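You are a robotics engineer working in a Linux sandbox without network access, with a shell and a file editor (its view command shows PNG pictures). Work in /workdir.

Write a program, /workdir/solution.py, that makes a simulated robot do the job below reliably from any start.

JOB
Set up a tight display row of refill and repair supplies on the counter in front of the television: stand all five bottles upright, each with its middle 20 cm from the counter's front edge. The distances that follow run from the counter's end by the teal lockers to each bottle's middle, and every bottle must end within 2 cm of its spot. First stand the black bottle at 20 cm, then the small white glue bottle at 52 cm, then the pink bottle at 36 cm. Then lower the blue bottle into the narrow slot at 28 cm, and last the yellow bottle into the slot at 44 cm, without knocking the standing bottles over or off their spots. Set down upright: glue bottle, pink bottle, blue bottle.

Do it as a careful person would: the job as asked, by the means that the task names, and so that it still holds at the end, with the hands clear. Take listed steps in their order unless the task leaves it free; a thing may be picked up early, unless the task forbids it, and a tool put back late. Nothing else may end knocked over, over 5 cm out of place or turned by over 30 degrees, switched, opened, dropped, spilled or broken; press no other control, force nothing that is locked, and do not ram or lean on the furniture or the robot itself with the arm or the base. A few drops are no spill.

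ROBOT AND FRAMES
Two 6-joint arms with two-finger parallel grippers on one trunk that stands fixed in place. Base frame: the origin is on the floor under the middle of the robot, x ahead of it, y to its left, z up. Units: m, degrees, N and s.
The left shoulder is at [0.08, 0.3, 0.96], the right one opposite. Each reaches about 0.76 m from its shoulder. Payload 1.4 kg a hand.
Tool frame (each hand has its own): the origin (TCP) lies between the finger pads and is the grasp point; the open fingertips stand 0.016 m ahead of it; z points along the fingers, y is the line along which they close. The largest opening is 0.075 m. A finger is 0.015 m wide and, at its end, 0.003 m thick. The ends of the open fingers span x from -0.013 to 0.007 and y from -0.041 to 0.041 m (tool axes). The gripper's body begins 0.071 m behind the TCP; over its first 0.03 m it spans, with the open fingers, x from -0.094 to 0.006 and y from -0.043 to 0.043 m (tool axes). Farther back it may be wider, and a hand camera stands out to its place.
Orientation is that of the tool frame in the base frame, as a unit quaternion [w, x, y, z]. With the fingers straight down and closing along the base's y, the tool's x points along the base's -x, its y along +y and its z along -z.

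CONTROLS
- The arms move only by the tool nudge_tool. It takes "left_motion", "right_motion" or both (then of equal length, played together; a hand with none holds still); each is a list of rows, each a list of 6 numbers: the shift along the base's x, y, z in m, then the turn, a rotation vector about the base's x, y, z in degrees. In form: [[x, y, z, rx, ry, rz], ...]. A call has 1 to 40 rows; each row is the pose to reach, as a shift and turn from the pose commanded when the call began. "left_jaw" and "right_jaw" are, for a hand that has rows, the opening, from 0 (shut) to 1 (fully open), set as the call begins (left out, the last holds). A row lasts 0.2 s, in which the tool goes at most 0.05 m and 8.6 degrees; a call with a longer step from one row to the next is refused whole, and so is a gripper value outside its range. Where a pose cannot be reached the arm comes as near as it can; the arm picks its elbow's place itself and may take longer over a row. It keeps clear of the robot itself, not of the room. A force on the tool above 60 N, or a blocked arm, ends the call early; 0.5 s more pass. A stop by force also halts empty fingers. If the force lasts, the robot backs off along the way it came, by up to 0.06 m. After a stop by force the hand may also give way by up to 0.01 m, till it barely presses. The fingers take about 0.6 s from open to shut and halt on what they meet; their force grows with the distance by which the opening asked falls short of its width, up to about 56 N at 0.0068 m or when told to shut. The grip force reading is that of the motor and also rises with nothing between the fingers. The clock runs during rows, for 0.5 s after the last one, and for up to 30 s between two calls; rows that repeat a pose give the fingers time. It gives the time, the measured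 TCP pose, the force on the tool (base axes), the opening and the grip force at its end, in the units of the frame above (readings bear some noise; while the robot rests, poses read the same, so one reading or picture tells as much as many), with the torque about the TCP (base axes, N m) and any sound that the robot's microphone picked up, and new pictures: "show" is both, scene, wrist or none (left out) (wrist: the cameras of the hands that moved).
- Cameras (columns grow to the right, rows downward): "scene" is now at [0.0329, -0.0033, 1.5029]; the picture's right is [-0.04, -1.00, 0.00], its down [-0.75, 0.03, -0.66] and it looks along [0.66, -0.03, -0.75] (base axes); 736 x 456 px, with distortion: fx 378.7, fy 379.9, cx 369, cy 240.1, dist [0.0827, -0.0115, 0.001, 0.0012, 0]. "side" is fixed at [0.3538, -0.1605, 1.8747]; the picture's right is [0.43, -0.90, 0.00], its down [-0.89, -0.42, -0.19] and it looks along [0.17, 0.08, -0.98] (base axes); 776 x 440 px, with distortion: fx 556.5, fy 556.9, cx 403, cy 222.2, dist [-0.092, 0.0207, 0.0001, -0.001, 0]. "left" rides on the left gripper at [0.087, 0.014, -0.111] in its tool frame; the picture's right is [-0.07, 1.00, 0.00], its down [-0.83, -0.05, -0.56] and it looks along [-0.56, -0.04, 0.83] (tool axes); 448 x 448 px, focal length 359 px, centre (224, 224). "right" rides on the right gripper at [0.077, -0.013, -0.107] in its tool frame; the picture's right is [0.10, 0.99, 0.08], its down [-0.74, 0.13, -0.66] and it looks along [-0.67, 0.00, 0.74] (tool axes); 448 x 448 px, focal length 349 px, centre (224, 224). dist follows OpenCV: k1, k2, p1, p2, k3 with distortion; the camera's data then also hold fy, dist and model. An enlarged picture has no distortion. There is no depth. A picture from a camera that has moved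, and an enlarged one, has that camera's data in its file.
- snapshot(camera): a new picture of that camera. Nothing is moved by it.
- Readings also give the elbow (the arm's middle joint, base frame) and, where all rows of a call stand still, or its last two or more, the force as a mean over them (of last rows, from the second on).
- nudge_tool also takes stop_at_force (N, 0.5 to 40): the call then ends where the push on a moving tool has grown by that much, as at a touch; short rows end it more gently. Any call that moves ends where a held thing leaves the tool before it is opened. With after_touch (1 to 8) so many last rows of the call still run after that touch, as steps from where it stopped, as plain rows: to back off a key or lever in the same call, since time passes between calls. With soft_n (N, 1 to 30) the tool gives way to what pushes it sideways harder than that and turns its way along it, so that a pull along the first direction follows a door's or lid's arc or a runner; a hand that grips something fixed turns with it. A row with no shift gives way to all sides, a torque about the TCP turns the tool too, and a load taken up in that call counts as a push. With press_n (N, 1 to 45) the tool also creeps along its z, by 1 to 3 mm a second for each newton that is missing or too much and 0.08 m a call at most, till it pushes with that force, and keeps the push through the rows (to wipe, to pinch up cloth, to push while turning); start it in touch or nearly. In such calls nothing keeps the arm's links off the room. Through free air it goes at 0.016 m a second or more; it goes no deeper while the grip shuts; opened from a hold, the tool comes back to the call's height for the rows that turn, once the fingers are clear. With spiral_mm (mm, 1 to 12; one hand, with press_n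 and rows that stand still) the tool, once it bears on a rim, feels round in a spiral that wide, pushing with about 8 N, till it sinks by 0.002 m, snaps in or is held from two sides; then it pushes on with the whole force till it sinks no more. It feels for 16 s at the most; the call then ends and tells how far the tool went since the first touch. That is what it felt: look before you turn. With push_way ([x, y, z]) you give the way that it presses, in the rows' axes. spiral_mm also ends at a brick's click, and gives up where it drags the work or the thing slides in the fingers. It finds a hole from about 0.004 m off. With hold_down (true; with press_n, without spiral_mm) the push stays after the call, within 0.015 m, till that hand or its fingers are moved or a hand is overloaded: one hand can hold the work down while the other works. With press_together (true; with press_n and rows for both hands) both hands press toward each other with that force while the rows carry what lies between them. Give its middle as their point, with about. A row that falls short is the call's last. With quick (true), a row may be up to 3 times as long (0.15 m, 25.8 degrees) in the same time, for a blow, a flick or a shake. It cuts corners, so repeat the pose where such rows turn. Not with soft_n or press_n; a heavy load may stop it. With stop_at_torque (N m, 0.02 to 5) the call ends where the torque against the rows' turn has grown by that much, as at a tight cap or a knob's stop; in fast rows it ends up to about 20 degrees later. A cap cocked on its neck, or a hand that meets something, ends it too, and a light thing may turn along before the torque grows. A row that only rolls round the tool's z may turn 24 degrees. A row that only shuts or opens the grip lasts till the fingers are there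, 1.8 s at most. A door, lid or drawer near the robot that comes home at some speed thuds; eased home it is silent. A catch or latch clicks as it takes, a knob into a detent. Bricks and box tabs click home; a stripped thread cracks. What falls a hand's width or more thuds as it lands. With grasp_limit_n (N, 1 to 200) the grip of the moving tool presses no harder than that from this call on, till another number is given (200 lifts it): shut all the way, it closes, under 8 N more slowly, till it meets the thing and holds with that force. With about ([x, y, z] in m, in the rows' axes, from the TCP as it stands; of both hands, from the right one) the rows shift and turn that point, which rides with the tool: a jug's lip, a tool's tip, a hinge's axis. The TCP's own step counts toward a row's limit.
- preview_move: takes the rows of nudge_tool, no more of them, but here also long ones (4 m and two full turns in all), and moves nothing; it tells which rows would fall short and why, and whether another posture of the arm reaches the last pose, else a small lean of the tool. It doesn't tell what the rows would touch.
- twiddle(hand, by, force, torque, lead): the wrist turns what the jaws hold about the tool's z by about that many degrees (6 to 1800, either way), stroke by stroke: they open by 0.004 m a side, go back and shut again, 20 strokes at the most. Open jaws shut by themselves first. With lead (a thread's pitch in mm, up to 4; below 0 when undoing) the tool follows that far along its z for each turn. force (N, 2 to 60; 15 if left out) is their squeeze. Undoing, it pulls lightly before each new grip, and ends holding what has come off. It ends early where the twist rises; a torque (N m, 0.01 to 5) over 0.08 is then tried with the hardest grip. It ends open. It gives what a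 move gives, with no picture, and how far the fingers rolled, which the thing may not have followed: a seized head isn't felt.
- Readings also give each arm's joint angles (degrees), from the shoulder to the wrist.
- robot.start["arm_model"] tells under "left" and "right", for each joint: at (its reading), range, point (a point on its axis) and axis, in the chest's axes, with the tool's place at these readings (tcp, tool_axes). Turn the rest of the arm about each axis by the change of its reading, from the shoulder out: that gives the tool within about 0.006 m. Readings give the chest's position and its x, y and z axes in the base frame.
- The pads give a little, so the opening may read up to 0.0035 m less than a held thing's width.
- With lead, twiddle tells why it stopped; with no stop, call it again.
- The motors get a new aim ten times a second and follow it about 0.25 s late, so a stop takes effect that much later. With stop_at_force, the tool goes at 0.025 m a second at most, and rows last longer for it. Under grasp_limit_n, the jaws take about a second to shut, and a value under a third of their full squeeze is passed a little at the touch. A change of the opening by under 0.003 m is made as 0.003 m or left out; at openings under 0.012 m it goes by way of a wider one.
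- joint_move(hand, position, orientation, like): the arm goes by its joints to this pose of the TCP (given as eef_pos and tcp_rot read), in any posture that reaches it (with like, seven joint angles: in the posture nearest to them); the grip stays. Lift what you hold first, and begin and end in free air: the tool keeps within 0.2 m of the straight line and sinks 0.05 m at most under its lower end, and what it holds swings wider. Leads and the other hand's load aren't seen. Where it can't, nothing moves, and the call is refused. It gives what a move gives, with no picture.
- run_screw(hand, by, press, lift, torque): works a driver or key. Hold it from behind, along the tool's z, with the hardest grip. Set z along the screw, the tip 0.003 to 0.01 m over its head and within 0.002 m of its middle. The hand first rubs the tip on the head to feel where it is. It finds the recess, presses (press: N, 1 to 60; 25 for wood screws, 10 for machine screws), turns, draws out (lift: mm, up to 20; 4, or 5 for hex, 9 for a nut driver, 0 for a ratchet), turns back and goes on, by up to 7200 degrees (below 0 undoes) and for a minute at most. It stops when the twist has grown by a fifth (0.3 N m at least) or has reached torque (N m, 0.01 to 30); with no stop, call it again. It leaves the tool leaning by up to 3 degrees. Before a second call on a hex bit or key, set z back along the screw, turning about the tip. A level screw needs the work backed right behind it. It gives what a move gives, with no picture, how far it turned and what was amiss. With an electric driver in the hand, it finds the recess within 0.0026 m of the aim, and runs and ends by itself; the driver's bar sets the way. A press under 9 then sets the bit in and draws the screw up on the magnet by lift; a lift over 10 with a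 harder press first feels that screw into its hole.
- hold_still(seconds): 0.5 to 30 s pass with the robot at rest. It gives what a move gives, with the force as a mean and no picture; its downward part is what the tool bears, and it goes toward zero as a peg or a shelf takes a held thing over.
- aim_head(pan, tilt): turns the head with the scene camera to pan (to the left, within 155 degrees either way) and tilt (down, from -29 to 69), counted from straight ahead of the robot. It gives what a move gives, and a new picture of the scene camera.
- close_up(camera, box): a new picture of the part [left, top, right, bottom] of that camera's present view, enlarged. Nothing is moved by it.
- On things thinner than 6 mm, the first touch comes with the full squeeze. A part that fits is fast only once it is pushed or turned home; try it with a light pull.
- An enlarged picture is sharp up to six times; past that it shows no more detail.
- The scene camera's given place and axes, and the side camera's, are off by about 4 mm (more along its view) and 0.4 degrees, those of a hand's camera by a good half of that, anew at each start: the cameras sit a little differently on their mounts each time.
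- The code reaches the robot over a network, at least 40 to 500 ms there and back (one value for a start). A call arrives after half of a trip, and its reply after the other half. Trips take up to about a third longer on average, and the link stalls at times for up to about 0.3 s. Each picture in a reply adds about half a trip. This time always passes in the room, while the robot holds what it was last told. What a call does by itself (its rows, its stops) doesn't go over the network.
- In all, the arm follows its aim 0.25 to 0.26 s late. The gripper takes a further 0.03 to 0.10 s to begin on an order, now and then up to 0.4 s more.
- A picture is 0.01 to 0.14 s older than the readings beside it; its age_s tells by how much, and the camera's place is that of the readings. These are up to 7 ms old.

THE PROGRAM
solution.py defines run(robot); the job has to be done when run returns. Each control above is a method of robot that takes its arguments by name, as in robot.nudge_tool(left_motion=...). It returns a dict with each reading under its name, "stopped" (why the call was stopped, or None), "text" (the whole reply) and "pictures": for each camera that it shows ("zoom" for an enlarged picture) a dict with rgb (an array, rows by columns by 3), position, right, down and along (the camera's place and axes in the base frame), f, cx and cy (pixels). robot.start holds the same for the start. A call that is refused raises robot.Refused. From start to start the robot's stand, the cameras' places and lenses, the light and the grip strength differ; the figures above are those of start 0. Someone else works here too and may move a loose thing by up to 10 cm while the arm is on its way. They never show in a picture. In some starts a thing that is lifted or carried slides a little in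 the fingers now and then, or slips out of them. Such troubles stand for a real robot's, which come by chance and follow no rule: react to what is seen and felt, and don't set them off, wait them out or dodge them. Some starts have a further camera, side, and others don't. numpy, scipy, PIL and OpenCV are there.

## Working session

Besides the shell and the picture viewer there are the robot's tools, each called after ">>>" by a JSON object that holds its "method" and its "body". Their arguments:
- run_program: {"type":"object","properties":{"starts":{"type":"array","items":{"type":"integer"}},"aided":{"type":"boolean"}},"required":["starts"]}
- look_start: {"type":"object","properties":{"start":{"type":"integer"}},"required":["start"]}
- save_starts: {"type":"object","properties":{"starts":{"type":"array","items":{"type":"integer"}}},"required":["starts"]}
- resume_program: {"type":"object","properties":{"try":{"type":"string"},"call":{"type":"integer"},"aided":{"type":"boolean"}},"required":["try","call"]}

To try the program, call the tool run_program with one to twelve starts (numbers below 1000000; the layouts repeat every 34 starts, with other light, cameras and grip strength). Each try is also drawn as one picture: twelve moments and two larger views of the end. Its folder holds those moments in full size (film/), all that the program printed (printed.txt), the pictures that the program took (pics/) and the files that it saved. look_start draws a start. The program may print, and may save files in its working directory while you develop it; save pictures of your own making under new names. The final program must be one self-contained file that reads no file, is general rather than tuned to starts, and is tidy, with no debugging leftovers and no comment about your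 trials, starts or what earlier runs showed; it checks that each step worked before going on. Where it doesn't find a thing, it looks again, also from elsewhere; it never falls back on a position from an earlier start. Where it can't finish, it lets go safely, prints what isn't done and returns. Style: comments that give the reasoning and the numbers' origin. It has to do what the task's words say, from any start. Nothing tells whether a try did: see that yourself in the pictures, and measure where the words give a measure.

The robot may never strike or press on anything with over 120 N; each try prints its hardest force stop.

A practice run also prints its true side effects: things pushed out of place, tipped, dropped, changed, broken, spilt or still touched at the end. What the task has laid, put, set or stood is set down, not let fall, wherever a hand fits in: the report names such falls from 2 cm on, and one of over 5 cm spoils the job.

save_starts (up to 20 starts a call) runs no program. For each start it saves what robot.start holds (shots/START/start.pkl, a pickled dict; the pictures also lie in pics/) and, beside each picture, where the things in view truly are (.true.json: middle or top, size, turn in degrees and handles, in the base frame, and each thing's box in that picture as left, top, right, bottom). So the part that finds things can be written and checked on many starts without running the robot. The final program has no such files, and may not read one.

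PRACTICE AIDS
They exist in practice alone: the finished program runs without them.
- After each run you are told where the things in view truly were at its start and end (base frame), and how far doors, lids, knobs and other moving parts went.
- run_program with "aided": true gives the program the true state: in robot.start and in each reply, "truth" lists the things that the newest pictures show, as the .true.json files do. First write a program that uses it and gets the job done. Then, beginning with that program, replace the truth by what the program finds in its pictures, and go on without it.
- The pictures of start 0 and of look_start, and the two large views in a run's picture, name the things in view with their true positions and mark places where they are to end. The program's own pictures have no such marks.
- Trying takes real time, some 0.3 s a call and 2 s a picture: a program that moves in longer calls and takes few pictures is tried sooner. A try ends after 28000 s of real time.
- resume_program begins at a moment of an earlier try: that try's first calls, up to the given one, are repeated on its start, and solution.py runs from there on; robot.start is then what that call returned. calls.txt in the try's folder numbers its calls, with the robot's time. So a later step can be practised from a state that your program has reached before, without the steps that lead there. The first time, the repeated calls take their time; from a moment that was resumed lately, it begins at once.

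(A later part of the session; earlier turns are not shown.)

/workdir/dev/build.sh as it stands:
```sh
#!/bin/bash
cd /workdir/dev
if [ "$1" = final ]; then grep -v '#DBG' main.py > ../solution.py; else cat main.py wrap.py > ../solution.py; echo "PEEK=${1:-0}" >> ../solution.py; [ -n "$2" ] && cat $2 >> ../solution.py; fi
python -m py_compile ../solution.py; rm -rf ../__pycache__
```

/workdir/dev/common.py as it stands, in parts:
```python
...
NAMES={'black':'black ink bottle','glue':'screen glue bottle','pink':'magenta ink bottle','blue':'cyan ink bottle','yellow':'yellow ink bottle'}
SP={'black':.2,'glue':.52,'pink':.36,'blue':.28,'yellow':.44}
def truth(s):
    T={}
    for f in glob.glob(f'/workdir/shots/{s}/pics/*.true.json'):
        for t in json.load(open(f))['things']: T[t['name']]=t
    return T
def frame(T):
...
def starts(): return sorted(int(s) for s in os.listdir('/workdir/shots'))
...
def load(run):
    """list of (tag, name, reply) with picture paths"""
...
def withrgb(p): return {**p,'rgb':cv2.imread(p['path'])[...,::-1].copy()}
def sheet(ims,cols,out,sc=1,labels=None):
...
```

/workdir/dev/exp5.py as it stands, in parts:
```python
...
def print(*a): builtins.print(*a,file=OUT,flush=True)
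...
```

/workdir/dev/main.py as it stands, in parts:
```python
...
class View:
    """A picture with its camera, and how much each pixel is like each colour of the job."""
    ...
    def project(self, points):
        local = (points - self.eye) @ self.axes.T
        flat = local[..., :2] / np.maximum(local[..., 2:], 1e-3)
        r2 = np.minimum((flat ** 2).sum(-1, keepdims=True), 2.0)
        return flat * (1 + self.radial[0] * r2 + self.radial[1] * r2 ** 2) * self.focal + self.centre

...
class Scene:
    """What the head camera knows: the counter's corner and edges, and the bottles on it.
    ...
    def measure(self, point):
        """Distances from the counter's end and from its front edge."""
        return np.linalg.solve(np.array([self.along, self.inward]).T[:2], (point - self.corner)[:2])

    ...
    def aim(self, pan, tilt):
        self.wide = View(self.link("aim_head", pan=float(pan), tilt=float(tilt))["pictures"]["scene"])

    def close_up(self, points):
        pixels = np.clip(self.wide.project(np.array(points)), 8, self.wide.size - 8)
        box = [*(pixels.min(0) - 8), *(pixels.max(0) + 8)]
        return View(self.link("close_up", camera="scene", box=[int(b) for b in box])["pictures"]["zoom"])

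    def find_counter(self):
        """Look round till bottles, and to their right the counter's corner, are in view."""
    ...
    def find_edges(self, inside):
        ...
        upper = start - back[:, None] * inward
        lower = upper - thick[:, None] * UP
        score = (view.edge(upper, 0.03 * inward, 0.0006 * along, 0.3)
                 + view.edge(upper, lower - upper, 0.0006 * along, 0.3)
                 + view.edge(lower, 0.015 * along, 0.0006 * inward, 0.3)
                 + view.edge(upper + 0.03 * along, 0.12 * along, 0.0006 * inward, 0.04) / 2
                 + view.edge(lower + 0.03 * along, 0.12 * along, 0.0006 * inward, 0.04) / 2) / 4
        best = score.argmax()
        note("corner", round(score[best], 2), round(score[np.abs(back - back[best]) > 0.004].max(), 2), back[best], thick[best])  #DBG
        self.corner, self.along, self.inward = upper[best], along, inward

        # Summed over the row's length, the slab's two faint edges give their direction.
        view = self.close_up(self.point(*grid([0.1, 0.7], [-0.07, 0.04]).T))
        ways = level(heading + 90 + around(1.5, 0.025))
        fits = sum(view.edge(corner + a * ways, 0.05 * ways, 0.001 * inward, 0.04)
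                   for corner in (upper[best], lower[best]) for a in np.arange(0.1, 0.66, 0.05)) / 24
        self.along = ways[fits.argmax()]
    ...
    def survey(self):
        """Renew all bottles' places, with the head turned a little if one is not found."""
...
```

View /workdir/runs/009_start16/film.png

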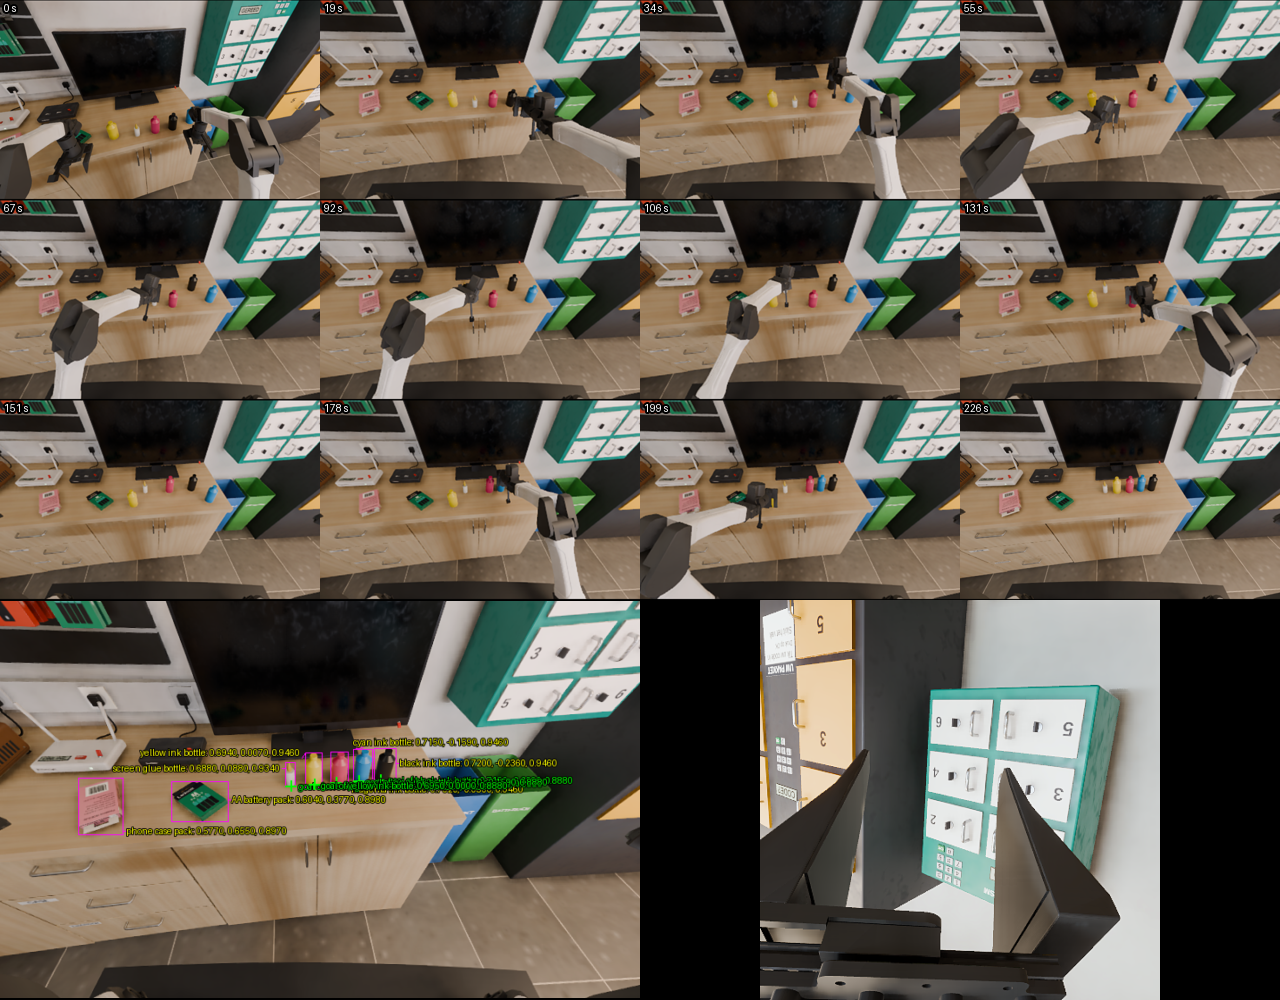

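```bash
cd /workdir/dev; cat > ev.py <<'E'
import sys,re
from common import *
FF='/workdir/dev/frames.pkl'
FR=pickle.load(open(FF,'rb')) if os.path.exists(FF) else {}
def learn(s,T):
    F=FR.setdefault(s%34,{})
    for k,v in T.items():
        if k.startswith('demo counter'): F[k]=v
def fr(s):
    F=FR[s%34]; return frame(F),sum('door' in k and 'speaker' in k for k in F)==2
def errs(s,pos):
    (c,u,v,z),ok=fr(s)
    E=np.array([np.array([u,v])@(np.array(p[:2])-c)-[SP[n],.2] for n,p in zip(NAMES,pos)])*1000
    return ' '.join(f'{a:3.0f},{b:3.0f}' for a,b in E)+f' max {np.linalg.norm(E,axis=1).max():4.1f}'+('' if ok else '?'),E
if __name__=='__main__':
    if not FR:
        for s in starts(): learn(s,truth(s))
        for run in glob.glob('../runs/00[78]*'):
            for tag,name,r in load(run): learn(int(run.split('start')[1]),{t['name']:t for t in r.get('truth',[])})
    A=[]
    for run in sorted(sys.argv[1:],key=lambda r:int(r.split('start')[1])):
        s=int(run.split('start')[1]); T={}; tilt={}; out=open(run+'/out.txt').read()
        for tag,name,r in load(run):
            for t in r.get('truth',[]):
                T[t['name']]=t
                if 'bottle' in t['name']: tilt[t['name']]=max(tilt.get(t['name'],0),t['tilt'])
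        learn(s,T); e=''
        if T: e,E=errs(s,[T[N]['centre'] for N in NAMES.values()]); A.append(E); e+=' tilt '+','.join(str(tilt[N]) for N in NAMES.values())
        print(f'{s:4} L{s%34:<2}',e,' '.join(a[:3]+b[0].upper() for a,b in re.findall(r'\| PLAN (\w+) (\w+)',out)),*re.findall(r'(.*\| (?:SETBACK|STOP).*)',out))
    pickle.dump(FR,open(FF,'wb'))
    if A: A=np.array(A); print('mean',A.mean(0).round(1).tolist(),'sd',A.std(0).round(1).tolist())
E
python ev.py ../runs/009*; grep -e 'glue.*| move' -e 'glue.*truth' ../runs/009_start16/out.txt | head -14 | cut -c1-170; grep -h -e '| corner' -e '| front' -e cpu ../runs/009*/out.txt; grep 'far | locate' ../runs/009_start21/out.txt | cut -c1-80 | head -15
```

```text
   7 L7    6, -4   4,  4   0, -2  -7, -2  -2, -0 max  7.6? tilt 4,2,1,2,3 blaR gluL pinL bluL yelL
  16 L16   2,  2   8,  3  -1, -0  -1,  5   6,  1 max  8.1 tilt 3,1,1,2,1 blaR gluL gluL pinR bluR yelL
  21 L21   0,  3  -3,  6   2,  1   0, -1  -3,  1 max  6.3? tilt 1,2,1,2,2 blaL gluL gluL pinL bluL yelL
  43 L9    7,  2   7, -2   6, -0   5, -1  10,  3 max 10.5 tilt 1,0,1,1,1 blaR gluL pinR bluR yelL
mean [[3.6, 0.9], [3.8, 2.6], [1.9, -0.3], [-0.7, 0.3], [2.9, 1.2]] sd [[2.6, 2.7], [4.1, 2.9], [2.7, 1.3], [4.4, 2.7], [5.5, 1.3]]
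glue far | move left 55.1 at [443.   40.1 948.4] lack [0.6 1.7 1.9] [-0.1  0.1 -0.1] load 0.0 F [-0.6, -1.1, 2.7] 0.075
glue pre | move left 60.8 at [491.2  22.4 970.8] lack [ 0.9  0.4 -2. ] [-0.4  0.   0.2] load 0.0 F [-6.6, 4.3, -2.1] 0.046
glue at | move left 63.5 at [547.7  10.2 968.2] lack [-0.8 -0.5 -2.5] [0.3 0.4 0.2] load 0.0 F [-8.5, 5.6, -1.2] 0.046
glue at |     truth screen glue bottle [0.558, 0.02, 0.934, 0]
glue lift |     truth screen glue bottle [0.558, 0.021, 0.954, 1]
glue lift | move left 66.6 at [547.1   9.7 988.9] lack [-0.2  0.   2.1] [-0.4 -0.3  0.1] load 0.5 F [-4.3, 3.1, -3.7] 0.0292
glue over |     truth screen glue bottle [0.671, 0.088, 0.955, 1]
glue over | move left 71.0 at [675.7  73.4 995.2] lack [-0.6  0.7 -4.2] [0.2 0.3 0.2] load 0.68 F [-6.6, 3.6, -2.0] 0.0292
glue down |     truth screen glue bottle [0.676, 0.088, 0.934, 0]
glue down | move left 73.2 at [675.8  74.6 973.2] lack [-0.7 -0.5 -5. ] [ 0.4  0.8 -0.4] load 0.33 F [0.4, 0.4, 0.7] 0.0292
glue down |     truth screen glue bottle [0.677, 0.088, 0.934, 0]
glue down | move left 74.7 at [676.2  74.5 971.9] lack [-1.1 -0.4 -9.7] [ 0.4  1.2 -0.2] load 0.0 F [2.4, -2.8, 2.6] 0.0292
glue leave | move left 78.1 at [616.5  60.1 973.6] lack [1.4 0.2 6.3] [-0.7 -0.9  0.2] load 0.0 F [8.9, -6.9, 1.8] 0.0492
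glue leave | move left 84.5 at [ 291.4  576.5 1140.3] lack [ 1.  -1.2 -0.8] [ 0.3  0.1 -0.4] load 0.0 F [0.0, -3.9, -4.6] 0.0492
start | corner 0.62 0.4 0.038 0.03600000000000002
start | front 0.85 0.25 0.4000000000000057
survey | cpu 22.020413965
start | corner 0.84 0.82 0.1065 0.03450000000000002
start | front 0.76 0.2 -0.04999999999999716
survey | cpu 21.520763503
start | corner 0.96 0.63 0.0305 0.03450000000000002
start | front 1.0 0.33 -0.375
survey | cpu 18.779296181
start | corner 0.73 0.5 0.0315 0.03450000000000002
start | front 0.83 0.21 -0.04999999999999716
survey | cpu 18.194059636
black far | locate black 0.81 0.61 1.002 0.5 [234.6  50.4]
black far | locate glue 0.97 0.94 1.0 0.2 [480.8  54.2]
black far | locate pink 0.44 0.32 0.989 0.1 [361.1  55. ]
black far | locate blue 1.0 0.78 0.989 0.5 [124.1  90.4]
black far | locate yellow 1.0 0.81 1.013 0.3 [619.6  77.1]
glue far | locate black 0.99 0.8 0.992 0.3 [200.7 204.5]
glue far | locate glue 0.97 0.94 0.997 0.1 [475.3  53.4]
glue far | locate pink 1.0 0.83 1.002 0.2 [356.6  53. ]
glue far | locate blue 1.0 0.8 0.998 0.3 [122.7  90.4]
glue far | locate yellow 0.84 0.62 1.012 0.2 [613.2  76.8]
glue far | locate black 0.99 0.79 0.992 0.4 [200.7 204.4]
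glue far | locate glue 0.81 0.61 1.003 0.5 [524.2 211.4]
glue far | locate pink 1.0 0.82 1.001 0.0 [356.8  52.8]
glue far | locate blue 1.0 0.77 0.999 0.2 [122.9  90.6]
glue far | locate yellow 0.23 0.1 1.008 3.6 [560.5 310.9]
```

```bash
cd /workdir/dev; cat > replay.py <<'E'
import sys,types
from common import *
import main
from main import *
from ev import fr
np.set_printoptions(precision=2,legacy='1.25')
N=[]
main.note=lambda *a:N.append(a)
ims=[];lab=[]
for run in sys.argv[1:]:
    log=load(run); s=int(run.split('start')[1]); N.clear()
    it=iter([(n,r) for t,n,r in log if n in('aim_head','close_up')]); pics=[]
    def link(c,**k):
        n,r=next(it); assert n==c,(n,c)
        P={k:withrgb(p) for k,p in r['pictures'].items()}; pics.extend(P.values()); return {'pictures':P}
    sc=Scene(link)
    try: sc.find_counter(); sc.survey()
    except Exception as e: print('FAIL',repr(e))
    o=f'{s:4} '+' | '.join(a[0]+' '+' '.join(f'{x:.2f}' if abs(x)>.2 else f'{x:.3f}' for x in np.ravel(a[1:])) for a in N if a[0] in('end','corner','front'))
    T={}
    for tag,name,r in log[:10]:
        for t in r.get('truth',[]): T[t['name']]=t
    if T and all(b.seen for b in sc.bottles):
        (c,u,v,z),ok=fr(s); tr=np.array([np.array([u,v])@(T[NAMES[b.name]]['centre'][:2]-c) for b in sc.bottles]); me=np.array([sc.measure(b.foot) for b in sc.bottles])
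        k=np.ptp(tr[:,0])/np.ptp(me[:,0]); E=(me*k-tr)*1000; o+=f' || {E[3].round()} {E[4].round()}'+'?'*(not ok)
    print(o)
    V=View(pics[2]); im=pics[2]['rgb']; cv2.circle(im,tuple(np.int32(V.project(sc.corner))),6,(255,0,0),2); ims.append(im); lab.append(str(s))
sheet(ims,6,'a.png',.42,lab)
E
sed -i 's/note("corner", round(score\[best\], 2), round(score\[np.abs(back - back\[best\]) > 0.004\].max(), 2), back\[best\], thick\[best\])/alt = (score * (np.abs(back - back[best]) > 0.004)).argmax(); note("corner", round(score[best], 2), round(score[alt], 2), back[best], thick[best], back[alt], thick[alt])/' main.py; python replay.py ../runs/009*
```

```text
  16 end 0.90 -0.37 5.00 0.61 | end 0.84 -0.002 -0.100 0.58 | corner 0.62 0.40 0.038 0.036 0.22 0.030 | front 0.85 0.25 0.40 || [-0. -0.] [-0. -1.]
  21 end 0.91 -0.37 -7.00 0.63 | end 0.92 0.001 -0.050 0.53 | corner 0.84 0.82 0.106 0.035 0.111 0.029 | front 0.76 0.20 -0.050 || [-1.  0.] [-1. -0.]?
  43 end 0.98 -0.37 4.00 0.65 | end 0.93 -0.001 -0.200 0.66 | corner 0.96 0.63 0.030 0.035 0.026 0.042 | front 1.00 0.33 -0.38 || [0. 1.] [ 0. -2.]
   7 end 0.84 -0.35 5.00 0.68 | end 0.82 -0.001 -0.150 0.55 | corner 0.73 0.50 0.032 0.035 0.036 0.029 | front 0.83 0.21 -0.050 || [-1.  2.] [-1.  2.]?
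```

```bash
cd /workdir/dev; ./build.sh 1
```

```text
(no output)
```

>>> {"method": "run_program", "body": {"starts": [103,104,106,110,112,117,119,121,124,125,127,132], "aided": true}}

```text
start 103: the program ran to its end; ended at 248 s after 138 calls; force stops 0; side effects: none; picture: runs/010_start103/film.png
truly, at the start (base frame, m): black ink bottle middle [0.549, -0.127, 0.929], turned 98.0 degrees; demo counter top top [0.659, 0.792, 0.87], turned -83.0 degrees; screen glue bottle middle [0.511, 0.121, 0.917], turned 104.0 degrees; magenta ink bottle middle [0.522, 0.007, 0.929], turned 106.0 degrees; cyan ink bottle middle [0.58, -0.245, 0.929], turned 105.0 degrees; yellow ink bottle middle [0.517, 0.221, 0.929], turned 96.0 degrees; AA battery pack middle [0.592, 0.458, 0.88], turned 141.0 degrees; demo counter speaker left door middle [0.459, 0.297, 0.464], turned to 0.0 degrees (shut 0.0, open 110.0); media box power switch middle [0.755, 0.535, 0.917], turned to 0.0 degrees (shut 0.0, open 50.0)
truly, at the end (base frame, m): black ink bottle middle [0.683, -0.134, 0.929], turned 76.0 degrees; demo counter top top [0.659, 0.792, 0.87], turned -83.0 degrees; screen glue bottle middle [0.641, 0.182, 0.917], turned 140.0 degrees; magenta ink bottle middle [0.662, 0.022, 0.929], turned 104.0 degrees; cyan ink bottle middle [0.671, -0.056, 0.929], turned 105.0 degrees; yellow ink bottle middle [0.656, 0.104, 0.929], turned 93.0 degrees; phone case pack middle [0.548, 0.781, 0.879], turned -136.0 degrees; AA battery pack middle [0.592, 0.458, 0.88], turned 141.0 degrees
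truly, parts that move: demo counter speaker left door turns from 0 (shut) to 110 (open) degrees: 0 at the start, 0 to 0 on the way, 0 at the end; media box power switch turns from 0 (shut) to 50 (open) degrees: 0 at the start, 0 to 0 on the way, 0 at the end; television power switch turns from 0 (shut) to 50 (open) degrees: -0 at the start, -0 to -0 on the way, -0 at the end; media box next channel key slides from 0 (shut) to 2 (open) mm: -0 at the start, -0 to -0 on the way, -0 at the end
Looking again: the right arm stopped: stopped in row 3 (right hand): the held thing left the tool; the commanded pose is now the measured one.
Looking again: the right arm stopped: stopped in row 6 (right hand): the held thing left the tool; the commanded pose is now the measured one.
All five bottles stand on their spots.

start 104: the program ran to its end; ended at 224 s after 141 calls; force stops 0; side effects: none; picture: runs/010_start104/film.png
truly, at the start (base frame, m): black ink bottle middle [0.519, 0.029, 0.947], turned 86.0 degrees; demo counter top top [0.77, 0.929, 0.882], turned -91.0 degrees; screen glue bottle middle [0.534, 0.255, 0.934], turned 99.0 degrees; magenta ink bottle middle [0.528, 0.136, 0.947], turned 98.0 degrees; cyan ink bottle middle [0.544, -0.086, 0.947], turned 94.0 degrees; yellow ink bottle middle [0.554, 0.372, 0.947], turned 104.0 degrees; AA battery pack middle [0.575, 0.587, 0.892], turned -115.0 degrees
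truly, at the end (base frame, m): black ink bottle middle [0.659, -0.022, 0.947], turned 83.0 degrees; demo counter top top [0.77, 0.929, 0.882], turned -91.0 degrees; screen glue bottle middle [0.668, 0.306, 0.934], turned 122.0 degrees; magenta ink bottle middle [0.666, 0.144, 0.947], turned 101.0 degrees; cyan ink bottle middle [0.663, 0.061, 0.947], turned 112.0 degrees; yellow ink bottle middle [0.666, 0.223, 0.947], turned 86.0 degrees; AA battery pack middle [0.575, 0.587, 0.892], turned -115.0 degrees
truly, parts that move: television power switch turns from 0 (shut) to 50 (open) degrees: -0 at the start, -0 to -0 on the way, -0 at the end; media box power switch turns from 0 (shut) to 50 (open) degrees: 0 at the start, 0 to 0 on the way, 0 at the end; media box next channel key slides from 0 (shut) to 2 (open) mm: -0 at the start, -0 to -0 on the way, -0 at the end
Looking again: the blue bottle does not come up.
All five bottles stand on their spots.

start 106: the program ran to its end; ended at 191 s after 118 calls; force stops 0; side effects: none; picture: runs/010_start106/film.png
truly, at the start (base frame, m): black ink bottle middle [0.569, -0.168, 0.937], turned 82.0 degrees; screen glue bottle middle [0.57, 0.059, 0.924], turned 104.0 degrees; magenta ink bottle middle [0.567, -0.054, 0.937], turned 77.0 degrees; cyan ink bottle middle [0.576, -0.285, 0.937], turned 71.0 degrees; yellow ink bottle middle [0.581, 0.178, 0.937], turned 106.0 degrees; AA battery pack middle [0.619, 0.392, 0.884], turned -70.0 degrees; demo counter speaker left door middle [0.531, 0.266, 0.462], turned to 0.0 degrees (shut 0.0, open 110.0)
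truly, at the end (base frame, m): black ink bottle middle [0.707, -0.202, 0.937], turned 60.0 degrees; demo counter top top [0.788, 0.743, 0.874], turned -90.0 degrees; screen glue bottle middle [0.707, 0.125, 0.924], turned 135.0 degrees; magenta ink bottle middle [0.704, -0.047, 0.937], turned 77.0 degrees; cyan ink bottle middle [0.705, -0.128, 0.937], turned 71.0 degrees; yellow ink bottle middle [0.706, 0.043, 0.937], turned 94.0 degrees; AA battery pack middle [0.619, 0.392, 0.884], turned -70.0 degrees; phone case pack middle [0.608, 0.752, 0.883], turned -65.0 degrees
truly, parts that move: demo counter speaker left door turns from 0 (shut) to 110 (open) degrees: 0 at the start, 0 to 0 on the way, 0 at the end; television power switch turns from 0 (shut) to 50 (open) degrees: -0 at the start, -0 to -0 on the way, -0 at the end; media box power switch turns from 0 (shut) to 50 (open) degrees: 0 at the start, 0 to 0 on the way, 0 at the end; media box next channel key slides from 0 (shut) to 2 (open) mm: -0 at the start, -0 to -0 on the way, -0 at the end
All five bottles stand on their spots.

start 110: the program ran to its end; ended at 250 s after 146 calls; force stops 0; side effects: none; picture: runs/010_start110/film.png
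truly, at the start (base frame, m): black ink bottle middle [0.53, -0.108, 0.943], turned 102.0 degrees; demo counter top top [0.802, 0.783, 0.884], turned -93.0 degrees; screen glue bottle middle [0.531, 0.118, 0.93], turned 75.0 degrees; magenta ink bottle middle [0.516, 0.005, 0.943], turned 74.0 degrees; cyan ink bottle middle [0.537, -0.239, 0.943], turned 103.0 degrees; yellow ink bottle middle [0.574, 0.249, 0.943], turned 80.0 degrees; AA battery pack middle [0.623, 0.425, 0.894], turned -88.0 degrees; demo counter speaker left door middle [0.514, 0.324, 0.472], turned to 0.0 degrees (shut 0.0, open 110.0)
truly, at the end (base frame, m): black ink bottle middle [0.657, -0.153, 0.943], turned 78.0 degrees; demo counter top top [0.802, 0.783, 0.884], turned -93.0 degrees; screen glue bottle middle [0.677, 0.169, 0.93], turned 89.0 degrees; magenta ink bottle middle [0.668, 0.011, 0.943], turned 78.0 degrees; cyan ink bottle middle [0.663, -0.073, 0.943], turned 97.0 degrees; yellow ink bottle middle [0.672, 0.095, 0.943], turned 53.0 degrees; AA battery pack middle [0.623, 0.425, 0.894], turned -88.0 degrees
truly, parts that move: demo counter speaker left door turns from 0 (shut) to 110 (open) degrees: 0 at the start, 0 to 0 on the way, 0 at the end; television power switch turns from 0 (shut) to 50 (open) degrees: -0 at the start, -0 to -0 on the way, -0 at the end; media box power switch turns from 0 (shut) to 50 (open) degrees: 0 at the start, 0 to 0 on the way, 0 at the end; media box next channel key slides from 0 (shut) to 2 (open) mm: -0 at the start, -0 to -0 on the way, -0 at the end
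All five bottles stand on their spots.

start 112: the program ran to its end; ended at 234 s after 139 calls; force stops 0; side effects: none; picture: runs/010_start112/film.png
truly, at the start (base frame, m): black ink bottle middle [0.547, -0.113, 0.929], turned 103.0 degrees; demo counter top top [0.764, 0.784, 0.87], turned -89.0 degrees; screen glue bottle middle [0.56, 0.119, 0.917], turned 91.0 degrees; magenta ink bottle middle [0.542, -0.008, 0.929], turned 101.0 degrees; cyan ink bottle middle [0.561, -0.233, 0.929], turned 86.0 degrees; yellow ink bottle middle [0.557, 0.244, 0.929], turned 99.0 degrees; AA battery pack middle [0.578, 0.425, 0.88], turned -157.0 degrees; demo counter speaker left door middle [0.516, 0.312, 0.465], turned to 0.0 degrees (shut 0.0, open 110.0)
truly, at the end (base frame, m): black ink bottle middle [0.691, -0.15, 0.929], turned 79.0 degrees; demo counter top top [0.764, 0.784, 0.87], turned -89.0 degrees; screen glue bottle middle [0.69, 0.161, 0.917], turned 110.0 degrees; magenta ink bottle middle [0.687, 0.002, 0.929], turned 100.0 degrees; cyan ink bottle middle [0.691, -0.074, 0.929], turned 82.0 degrees; yellow ink bottle middle [0.687, 0.081, 0.929], turned 100.0 degrees; AA battery pack middle [0.578, 0.425, 0.88], turned -157.0 degrees
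truly, parts that move: demo counter speaker left door turns from 0 (shut) to 110 (open) degrees: 0 at the start, 0 to 0 on the way, 0 at the end; television power switch turns from 0 (shut) to 50 (open) degrees: -0 at the start, -0 to -0 on the way, -0 at the end; media box power switch turns from 0 (shut) to 50 (open) degrees: 0 at the start, 0 to 0 on the way, 0 at the end; media box next channel key slides from 0 (shut) to 2 (open) mm: -0 at the start, -0 to -0 on the way, -0 at the end
All five bottles stand on their spots.

start 117: the program ran to its end; ended at 187 s after 120 calls; force stops 0; side effects: none; picture: runs/010_start117/film.png
truly, at the start (base frame, m): black ink bottle middle [0.547, -0.009, 0.939], turned 79.0 degrees; demo counter top top [0.735, 0.907, 0.88], turned -87.0 degrees; screen glue bottle middle [0.547, 0.215, 0.927], turned 88.0 degrees; magenta ink bottle middle [0.552, 0.095, 0.939], turned 80.0 degrees; cyan ink bottle middle [0.59, -0.135, 0.939], turned 75.0 degrees; yellow ink bottle middle [0.552, 0.336, 0.939], turned 75.0 degrees; AA battery pack middle [0.622, 0.625, 0.89], turned -123.0 degrees; demo counter speaker left door middle [0.5, 0.419, 0.469], turned to 0.0 degrees (shut 0.0, open 110.0)
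truly, at the end (base frame, m): black ink bottle middle [0.694, -0.046, 0.939], turned 52.0 degrees; demo counter top top [0.735, 0.907, 0.88], turned -87.0 degrees; screen glue bottle middle [0.677, 0.269, 0.927], turned 106.0 degrees; magenta ink bottle middle [0.686, 0.111, 0.939], turned 83.0 degrees; cyan ink bottle middle [0.691, 0.031, 0.939], turned 96.0 degrees; yellow ink bottle middle [0.687, 0.188, 0.939], turned 62.0 degrees; AA battery pack middle [0.622, 0.625, 0.89], turned -123.0 degrees
truly, parts that move: demo counter speaker left door turns from 0 (shut) to 110 (open) degrees: 0 at the start, 0 to 0 on the way, 0 at the end; television power switch turns from 0 (shut) to 50 (open) degrees: -0 at the start, -0 to -0 on the way, -0 at the end; media box power switch turns from 0 (shut) to 50 (open) degrees: 0 at the start, 0 to 0 on the way, 0 at the end; media box next channel key slides from 0 (shut) to 2 (open) mm: -0 at the start, -0 to -0 on the way, -0 at the end
All five bottles stand on their spots.

start 119: the program ran to its end; ended at 230 s after 118 calls; force stops 0; side effects: none; picture: runs/010_start119/film.png
truly, at the start (base frame, m): black ink bottle middle [0.548, -0.125, 0.935], turned 89.0 degrees; demo counter top top [0.713, 0.791, 0.879], turned -85.0 degrees; screen glue bottle middle [0.547, 0.114, 0.924], turned 80.0 degrees; magenta ink bottle middle [0.548, -0.026, 0.935], turned 88.0 degrees; cyan ink bottle middle [0.594, -0.25, 0.935], turned 98.0 degrees; yellow ink bottle middle [0.561, 0.233, 0.935], turned 98.0 degrees; AA battery pack middle [0.578, 0.5, 0.889], turned -47.0 degrees; demo counter speaker left door middle [0.492, 0.297, 0.467], turned to 0.0 degrees (shut 0.0, open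 110.0)
truly, at the end (base frame, m): black ink bottle middle [0.703, -0.159, 0.935], turned 62.0 degrees; demo counter top top [0.713, 0.791, 0.879], turned -85.0 degrees; screen glue bottle middle [0.677, 0.156, 0.924], turned 99.0 degrees; magenta ink bottle middle [0.685, -0.004, 0.935], turned 92.0 degrees; cyan ink bottle middle [0.695, -0.082, 0.935], turned 100.0 degrees; yellow ink bottle middle [0.679, 0.076, 0.935], turned 90.0 degrees; AA battery pack middle [0.578, 0.5, 0.889], turned -47.0 degrees; phone case pack middle [0.551, 0.767, 0.888], turned -89.0 degrees
truly, parts that move: demo counter speaker left door turns from 0 (shut) to 110 (open) degrees: 0 at the start, 0 to 0 on the way, 0 at the end; television power switch turns from 0 (shut) to 50 (open) degrees: -0 at the start, -0 to -0 on the way, -0 at the end; media box power switch turns from 0 (shut) to 50 (open) degrees: 0 at the start, 0 to 0 on the way, 0 at the end; media box next channel key slides from 0 (shut) to 2 (open) mm: -0 at the start, -0 to -0 on the way, -0 at the end
All five bottles stand on their spots.

start 121: the program ran to its end; ended at 235 s after 141 calls; force stops 0; side effects: none; picture: runs/010_start121/film.png
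truly, at the start (base frame, m): black ink bottle middle [0.549, -0.102, 0.946], turned 99.0 degrees; screen glue bottle middle [0.542, 0.135, 0.935], turned 109.0 degrees; magenta ink bottle middle [0.548, 0.002, 0.946], turned 77.0 degrees; cyan ink bottle middle [0.594, -0.221, 0.946], turned 112.0 degrees; yellow ink bottle middle [0.552, 0.259, 0.946], turned 98.0 degrees; AA battery pack middle [0.58, 0.469, 0.899], turned -142.0 degrees; demo counter speaker left door middle [0.5, 0.322, 0.477], turned to 0.0 degrees (shut 0.0, open 110.0)
truly, at the end (base frame, m): black ink bottle middle [0.707, -0.141, 0.946], turned 74.0 degrees; demo counter top top [0.729, 0.813, 0.889], turned -86.0 degrees; screen glue bottle middle [0.68, 0.188, 0.935], turned 131.0 degrees; magenta ink bottle middle [0.689, 0.021, 0.946], turned 80.0 degrees; cyan ink bottle middle [0.697, -0.063, 0.946], turned 126.0 degrees; yellow ink bottle middle [0.684, 0.104, 0.946], turned 87.0 degrees; AA battery pack middle [0.58, 0.469, 0.899], turned -142.0 degrees; phone case pack middle [0.576, 0.792, 0.898], turned -44.0 degrees
truly, parts that move: demo counter speaker left door turns from 0 (shut) to 110 (open) degrees: 0 at the start, 0 to 0 on the way, 0 at the end; television power switch turns from 0 (shut) to 50 (open) degrees: -0 at the start, -0 to -0 on the way, -0 at the end; media box power switch turns from 0 (shut) to 50 (open) degrees: 0 at the start, 0 to 0 on the way, 0 at the end; media box next channel key slides from 0 (shut) to 2 (open) mm: -0 at the start, -0 to -0 on the way, -0 at the end
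All five bottles stand on their spots.

start 124: the program ran to its end; ended at 200 s after 113 calls; force stops 0; side effects: none; picture: runs/010_start124/film.png
truly, at the start (base frame, m): black ink bottle middle [0.526, -0.087, 0.939], turned 88.0 degrees; demo counter top top [0.817, 0.8, 0.882], turned -93.0 degrees; screen glue bottle middle [0.537, 0.139, 0.927], turned 102.0 degrees; magenta ink bottle middle [0.544, 0.034, 0.939], turned 71.0 degrees; cyan ink bottle middle [0.56, -0.211, 0.939], turned 81.0 degrees; yellow ink bottle middle [0.564, 0.264, 0.939], turned 76.0 degrees; AA battery pack middle [0.69, 0.534, 0.892], turned -56.0 degrees; demo counter speaker left door middle [0.531, 0.34, 0.47], turned to 0.0 degrees (shut 0.0, open 110.0)
truly, at the end (base frame, m): black ink bottle middle [0.678, -0.141, 0.939], turned 54.0 degrees; demo counter top top [0.817, 0.8, 0.882], turned -93.0 degrees; screen glue bottle middle [0.696, 0.183, 0.927], turned 123.0 degrees; magenta ink bottle middle [0.684, 0.018, 0.939], turned 70.0 degrees; cyan ink bottle middle [0.679, -0.068, 0.939], turned 76.0 degrees; yellow ink bottle middle [0.69, 0.1, 0.939], turned 64.0 degrees; phone case pack middle [0.656, 0.726, 0.891], turned -43.0 degrees; AA battery pack middle [0.69, 0.534, 0.892], turned -56.0 degrees
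truly, parts that move: demo counter speaker left door turns from 0 (shut) to 110 (open) degrees: 0 at the start, 0 to 0 on the way, 0 at the end; television power switch turns from 0 (shut) to 50 (open) degrees: -0 at the start, -0 to -0 on the way, -0 at the end; media box power switch turns from 0 (shut) to 50 (open) degrees: 0 at the start, 0 to 0 on the way, 0 at the end; media box next channel key slides from 0 (shut) to 2 (open) mm: -0 at the start, -0 to -0 on the way, -0 at the end
All five bottles stand on their spots.

start 125: the program ran to its end; ended at 195 s after 110 calls; force stops 0; side effects: none; picture: runs/010_start125/film.png
truly, at the start (base frame, m): black ink bottle middle [0.531, -0.156, 0.927], turned 93.0 degrees; demo counter top top [0.751, 0.731, 0.868], turned -89.0 degrees; screen glue bottle middle [0.545, 0.075, 0.915], turned 101.0 degrees; magenta ink bottle middle [0.518, -0.054, 0.927], turned 103.0 degrees; cyan ink bottle middle [0.553, -0.27, 0.927], turned 91.0 degrees; yellow ink bottle middle [0.544, 0.195, 0.927], turned 85.0 degrees; AA battery pack middle [0.608, 0.363, 0.878], turned -49.0 degrees; demo counter speaker left door middle [0.5, 0.26, 0.463], turned to 0.0 degrees (shut 0.0, open 110.0)
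truly, at the end (base frame, m): black ink bottle middle [0.676, -0.196, 0.928], turned 66.0 degrees; demo counter top top [0.751, 0.731, 0.868], turned -89.0 degrees; screen glue bottle middle [0.674, 0.121, 0.915], turned 125.0 degrees; magenta ink bottle middle [0.673, -0.039, 0.928], turned 103.0 degrees; cyan ink bottle middle [0.675, -0.121, 0.928], turned 88.0 degrees; yellow ink bottle middle [0.673, 0.041, 0.928], turned 73.0 degrees; phone case pack middle [0.609, 0.669, 0.877], turned -40.0 degrees
truly, parts that move: demo counter speaker left door turns from 0 (shut) to 110 (open) degrees: 0 at the start, 0 to 0 on the way, 0 at the end; television power switch turns from 0 (shut) to 50 (open) degrees: -0 at the start, -0 to -0 on the way, -0 at the end; media box power switch turns from 0 (shut) to 50 (open) degrees: 0 at the start, 0 to 0 on the way, 0 at the end; media box next channel key slides from 0 (shut) to 2 (open) mm: -0 at the start, -0 to -0 on the way, -0 at the end
All five bottles stand on their spots.

start 127: the program ran to its end; ended at 730 s after 429 calls; force stops 0; side effects: none; picture: runs/010_start127/film.png
truly, at the start (base frame, m): black ink bottle middle [0.534, -0.112, 0.933], turned 96.0 degrees; demo counter top top [0.675, 0.825, 0.87], turned -84.0 degrees; screen glue bottle middle [0.516, 0.125, 0.92], turned 96.0 degrees; magenta ink bottle middle [0.527, 0.025, 0.933], turned 96.0 degrees; cyan ink bottle middle [0.584, -0.21, 0.933], turned 93.0 degrees; yellow ink bottle middle [0.525, 0.242, 0.933], turned 107.0 degrees; AA battery pack middle [0.531, 0.55, 0.88], turned -146.0 degrees; demo counter speaker left door middle [0.466, 0.325, 0.458], turned to 0.0 degrees (shut 0.0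, open 110.0)
truly, at the end (base frame, m): black ink bottle middle [0.685, -0.121, 0.933], turned 66.0 degrees; demo counter top top [0.675, 0.825, 0.87], turned -84.0 degrees; screen glue bottle middle [0.654, 0.192, 0.92], turned 125.0 degrees; magenta ink bottle middle [0.667, 0.033, 0.933], turned 98.0 degrees; cyan ink bottle middle [0.533, -0.244, 0.933], turned 88.0 degrees; yellow ink bottle middle [0.525, 0.242, 0.933], turned 107.0 degrees; AA battery pack middle [0.531, 0.55, 0.88], turned -146.0 degrees; phone case pack middle [0.558, 0.796, 0.879], turned -97.0 degrees
truly, parts that move: demo counter speaker left door turns from 0 (shut) to 110 (open) degrees: 0 at the start, 0 to 0 on the way, 0 at the end; television power switch turns from 0 (shut) to 50 (open) degrees: -0 at the start, -0 to -0 on the way, -0 at the end; media box power switch turns from 0 (shut) to 50 (open) degrees: 0 at the start, 0 to 0 on the way, 0 at the end; media box next channel key slides from 0 (shut) to 2 (open) mm: -0 at the start, -0 to -0 on the way, -0 at the end
Looking again: the blue bottle does not come up.
Looking again: the blue bottle does not come up.
Looking again: the blue bottle does not come up.
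Looking again: the blue bottle does not come up.
Looking again: the blue bottle does not come up.
Looking again: the blue bottle does not come up.
Looking again: the blue bottle does not come up.
Looking again: the blue bottle does not come up.
Looking again: the blue bottle does not come up.
Looking again: the blue bottle does not come up.
Looking again: the blue bottle does not come up.
Looking again: the blue bottle does not come up.
Looking again: the blue bottle does not come up.
Looking again: the blue bottle does not come up.
Looking again: the blue bottle does not come up.
Looking again: the blue bottle does not come up.
Looking again: the blue bottle does not come up.
Not standing on its spot: blue, yellow.

start 132: the program ran to its end; ended at 175 s after 110 calls; force stops 0; side effects: none; picture: runs/010_start132/film.png
truly, at the start (base frame, m): black ink bottle middle [0.568, -0.125, 0.953], turned 79.0 degrees; demo counter top top [0.695, 0.813, 0.888], turned -84.0 degrees; screen glue bottle middle [0.529, 0.133, 0.939], turned 110.0 degrees; magenta ink bottle middle [0.544, -0.008, 0.953], turned 112.0 degrees; cyan ink bottle middle [0.578, -0.241, 0.953], turned 103.0 degrees; yellow ink bottle middle [0.555, 0.246, 0.953], turned 90.0 degrees; AA battery pack middle [0.581, 0.425, 0.898], turned 44.0 degrees; demo counter speaker left door middle [0.484, 0.314, 0.476], turned to 0.0 degrees (shut 0.0, open 110.0)
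truly, at the end (base frame, m): black ink bottle middle [0.704, -0.137, 0.953], turned 59.0 degrees; demo counter top top [0.695, 0.813, 0.888], turned -84.0 degrees; screen glue bottle middle [0.67, 0.178, 0.939], turned 136.0 degrees; magenta ink bottle middle [0.686, 0.019, 0.953], turned 116.0 degrees; cyan ink bottle middle [0.697, -0.051, 0.953], turned 107.0 degrees; yellow ink bottle middle [0.68, 0.096, 0.953], turned 72.0 degrees; AA battery pack middle [0.581, 0.425, 0.898], turned 44.0 degrees; phone case pack middle [0.583, 0.768, 0.897], turned -55.0 degrees
truly, parts that move: demo counter speaker left door turns from 0 (shut) to 110 (open) degrees: 0 at the start, 0 to 0 on the way, 0 at the end; television power switch turns from 0 (shut) to 50 (open) degrees: -0 at the start, -0 to -0 on the way, -0 at the end; media box power switch turns from 0 (shut) to 50 (open) degrees: 0 at the start, 0 to 0 on the way, 0 at the end; media box next channel key slides from 0 (shut) to 2 (open) mm: -0 at the start, -0 to -0 on the way, -0 at the end
All five bottles stand on their spots.
```

```bash
cd /workdir/dev; python ev.py ../runs/010*
```

```text
 103 L1   11, -3  10, -6   8, -5  10, -5  10, -1 max 11.5? tilt 2,3,1,2,1 blaR blaR gluL pinR pinR bluR yelL black lift | STOP stopped in row 3 (right hand): the held thing left the tool; the commanded pose is now the measured one [] black leave | SETBACK the right arm stopped: stopped in row 3 (right hand): the held thing left the tool; the commanded pose is now the measured one pink over | STOP stopped in row 6 (right hand): the held thing left the tool; the commanded pose is now the measured one [] pink leave | SETBACK the right arm stopped: stopped in row 6 (right hand): the held thing left the tool; the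 commanded pose is now the measured one
 104 L2   -3, -4   5, -1   3, -0   0, -2   2, -2 max  5.4? tilt 4,1,4,3,4 blaL gluL pinL bluL bluL yelL blue leave | SETBACK the blue bottle does not come up
 106 L4    5,  9  12,  9  -0,  6  -1,  7  10,  8 max 15.0? tilt 4,1,3,4,4 blaR gluL pinR bluR yelL
 110 L8    8, -6  10, -3  12, -3   8, -4  16, -4 max 16.6? tilt 1,1,1,1,1 blaR gluL gluL pinL bluR yelL yelL
 112 L10  -0, -3  -9,  1  -8, -5  -4, -2  -9, -3 max  9.6? tilt 2,1,3,4,4 blaR gluL pinL bluR yelL yelL
 117 L15   0, -1  -4, -1  -2, -1  -2,  0  -6,  4 max  7.1? tilt 2,1,1,2,4 blaR gluL pinL bluL yelL
 119 L17   4, -3   1, -1   0, -7   2, -4   1, -6 max  7.2? tilt 3,1,3,3,4 blaR gluL pinL bluR yelL
 121 L19  -0,  2  10, -2   3, -5  -2, -3   6, -4 max 10.2? tilt 3,1,3,3,4 blaR gluL pinL bluR bluR yelL
 124 L22   3,  0   8,  1   2, -2  -4, -2   4, -0 max  7.7? tilt 1,1,2,2,1 blaR gluL pinL bluR yelL
 125 L23   7, -5   4, -2   4, -5   2, -5   4, -4 max  9.1? tilt 1,2,1,2,1 blaR gluL pinL bluR yelL
 127 L25   8,  1   3,  3   3, -1 -178,-163 146,-120 max 241.6? tilt 4,1,4,5,0 blaR gluL pinL bluR bluR bluR bluR bluR bluR bluR bluR bluR bluR bluR bluR bluR bluR bluR bluR bluR blue leave | SETBACK the blue bottle does not come up blue leave | SETBACK the blue bottle does not come up blue leave | SETBACK the blue bottle does not come up blue leave | SETBACK the blue bottle does not come up blue leave | SETBACK the blue bottle does not come up blue leave | SETBACK the blue bottle does not come up blue leave | SETBACK the blue bottle does not come up blue leave | SETBACK the blue bottle does not come up blue leave | SETBACK the blue bottle does not come up blue leave | SETBACK the blue bottle does not come up blue leave | SETBACK the blue bottle does not come up blue leave | SETBACK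 the blue bottle does not come up blue leave | SETBACK the blue bottle does not come up blue leave | SETBACK the blue bottle does not come up blue leave | SETBACK the blue bottle does not come up blue leave | SETBACK the blue bottle does not come up blue leave | SETBACK the blue bottle does not come up
 132 L30   4, -0   1, -1   1, -2  11,  2  -2,  0 max 10.7? tilt 1,1,2,1,2 blaR gluL pinL bluR yelL
mean [[4.0, -1.1], [4.2, -0.3], [2.3, -2.5], [-13.2, -15.1], [15.3, -11.0]] sd [[3.9, 3.8], [6.1, 3.6], [4.8, 3.3], [50.0, 44.7], [39.9, 33.1]]
```

```bash
cd /workdir/dev; grep -e ' at | move' -e '\(lift\|over\|via\|down\) | ' ../runs/010_start127/out.txt | head -48 | cut -c1-170 | sed 's/ ink bottle//; s/move //' | grep -v '^glue'
```

```text
black at | right 29.5 at [ 542.  -112.   956.2] lack [-1.6 -0.8 -3.2] [-0.3  0.2 -0.1] load 0.0 F [-6.3, -2.8, -0.2] 0.075
black lift |     truth black [0.525, -0.118, 0.934, 4]
black lift | right 33.2 at [ 534.6 -115.7  960.8] lack [ 5.8  2.9 16.3] [ 1.  -2.6 -0.1] load 1.5 F [4.4, 1.7, -6.2] 0.0553
black lift |     truth black [0.526, -0.118, 0.936, 4]
black lift | right 35.1 at [ 536.  -115.3  963.4] lack [ 4.4  2.5 13.7] [ 1.  -2.3  0.1] load 3.0 F [-1.0, -1.3, -6.9] 0.0553
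black lift |     truth black [0.53, -0.116, 0.944, 2]
black lift | right 36.8 at [ 539.1 -112.9  972. ] lack [1.3 0.1 5.1] [ 0.5 -0.8  0. ] load 4.25 F [-0.3, -0.3, -6.6] 0.0553
black over |     truth black [0.681, -0.122, 0.957, 1]
black over | right 41.8 at [ 691.2 -127.   983. ] lack [ 0.2 -0.2 -5.9] [-0.2  0.7 -0.3] load 4.7 F [-10.0, -4.7, -6.8] 0.0553
black down |     truth black [0.682, -0.122, 0.933, 2]
black down | right 44.2 at [ 691.8 -126.9  959.7] lack [-0.4 -0.3 -2.1] [-0.1  0.4 -0.2] load 4.22 F [-0.1, 1.0, -3.2] 0.0553
black down |     truth black [0.685, -0.121, 0.933, 0]
black down | right 45.7 at [ 694.7 -125.9  956.9] lack [-3.3 -1.3 -5.3] [-0.8  1.5  0.1] load 0.0 F [-5.4, -1.6, 2.5] 0.0553
pink at | left 109.8 at [530.7  31.3 945.4] lack [-0.5 -0.5 -0.3] [-0.2  0.1 -0.4] load 0.0 F [-5.0, 1.8, 1.3] 0.0747
pink lift |     truth magenta [0.52, 0.031, 0.934, 4]
pink lift | left 113.3 at [525.3  34.3 950. ] lack [ 4.9 -3.5 19.9] [-1.8 -2.6  0.1] load 1.5 F [0.8, -1.6, -7.4] 0.0553
pink lift |     truth magenta [0.522, 0.03, 0.939, 3]
pink lift | left 115.2 at [526.7  33.4 954.6] lack [ 3.5 -2.6 15.3] [-1.3 -2.1  0.1] load 3.28 F [-0.2, 0.6, -7.9] 0.0553
pink lift |     truth magenta [0.526, 0.028, 0.951, 1]
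pink lift | left 116.9 at [530.2  30.6 967.1] lack [0.  0.2 2.8] [-0.2 -0.3  0. ] load 4.62 F [0.0, 0.2, -7.0] 0.0553
pink over |     truth magenta [0.667, 0.033, 0.96, 0]
pink over | left 121.6 at [671.1  36.  976.4] lack [-0.3  0.2 -6.5] [0.4 0.7 0.2] load 4.86 F [-8.0, 3.1, -5.4] 0.0553
pink down |     truth magenta [0.666, 0.034, 0.934, 0]
pink down | left 124.4 at [670.3  36.5 949.6] lack [ 0.5 -0.3 -3. ] [ 0.1  0.2 -0. ] load 4.41 F [0.6, -0.8, -2.3] 0.0553
pink down |     truth magenta [0.667, 0.033, 0.933, 0]
pink down | left 126.2 at [670.3  35.9 946.4] lack [ 0.5  0.3 -5.8] [0.1 0.3 0.1] load 0.0 F [-3.4, 0.5, 3.0] 0.0553
blue at | right 150.7 at [ 580.3 -213.7  953.4] lack [ 0.2  0.5 -0.6] [0.  0.2 0.1] load 0.0 F [-4.3, -1.4, -0.7] 0.075
blue lift |     truth cyan [0.575, -0.214, 0.934, 4]
blue lift | right 154.3 at [ 573.6 -214.6  958.1] lack [ 6.9  1.4 19.7] [ 0.4 -3.5  0.1] load 1.5 F [-0.3, -0.1, -7.6] 0.0562
blue lift |     truth cyan [0.575, -0.214, 0.935, 4]
blue lift | right 156.2 at [ 574.1 -214.7  958.9] lack [ 6.4  1.5 18.9] [ 0.5 -3.3 -0. ] load 3.17 F [4.6, 0.8, -6.4] 0.0562
blue lift |     truth cyan [0.578, -0.214, 0.941, 3]
blue lift | right 158.1 at [ 576.8 -214.3  965.7] lack [ 3.7  1.1 12.1] [ 0.2 -2.   0. ] load 4.77 F [-3.8, -1.1, -10.0] 0.0562
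blue lift |     truth cyan [0.578, -0.213, 0.942, 3]
blue at | right 185.6 at [ 577.4 -215.2  952.5] lack [-0.4  0.6 -0.7] [ 0.1 -0.   0.1] load 0.0 F [-5.3, -1.5, 0.3] 0.075
blue lift |     truth cyan [0.571, -0.216, 0.934, 4]
blue lift | right 189.1 at [ 569.7 -215.3  956.9] lack [ 7.3  0.7 19.9] [ 0.6 -3.6  0. ] load 1.5 F [-2.4, -0.9, -8.7] 0.0562
blue lift | right 191.0 at [ 570.2 -216.2  958. ] lack [ 6.8  1.6 18.8] [ 0.5 -3.5  0.2] load 3.18 F [0.0, 0.5, -9.8] 0.0562
blue lift |     truth cyan [0.574, -0.214, 0.94, 3]
```

```bash
cd /workdir/dev; cat > t10.py <<'E'
from ev import *
for s in sorted(FR):
    F=FR[s]; 
    if 'demo counter top' not in F: print(s,'no top'); continue
    (c,u,v,z),ok=fr(s); L=F.get('demo counter speaker left door'); B=np.array([u,v])
    if ok: print(s,F['demo counter top']['size'],*[B@(np.array(p[:2])-c) for p in(L['pivot'],L['centre'],L['handles'][0])])
    elif not L: print(s,'no door',list(F))
E
python t10.py
```

```text
0 [2.26, 0.54] [0.8984 0.0221] [0.6742 0.0299] [ 0.49 -0.01]
2 no door ['demo counter top']
3 [2.26, 0.54] [0.8974 0.0225] [0.6742 0.0305] [ 0.4901 -0.0101]
7 no door ['demo counter top']
9 [2.26, 0.54] [0.8983 0.0218] [0.6743 0.0298] [ 0.4904 -0.0098]
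11 no door ['demo counter top']
12 no door ['demo counter top']
13 [2.26, 0.54] [0.8981 0.0218] [0.6741 0.0291] [ 0.4893 -0.0102]
14 no door ['demo counter top']
16 [2.26, 0.54] [0.8973 0.0226] [0.6734 0.0303] [ 0.4895 -0.0091]
20 no door ['demo counter top']
21 no door ['demo counter top']
26 [2.26, 0.54] [0.8983 0.0209] [0.6744 0.0296] [ 0.4898 -0.0109]
28 [2.26, 0.54] [0.8979 0.022 ] [0.674  0.0297] [ 0.4896 -0.0099]
31 no top
33 [2.26, 0.54] [0.8986 0.0216] [0.6747 0.0291] [ 0.4902 -0.0107]
```

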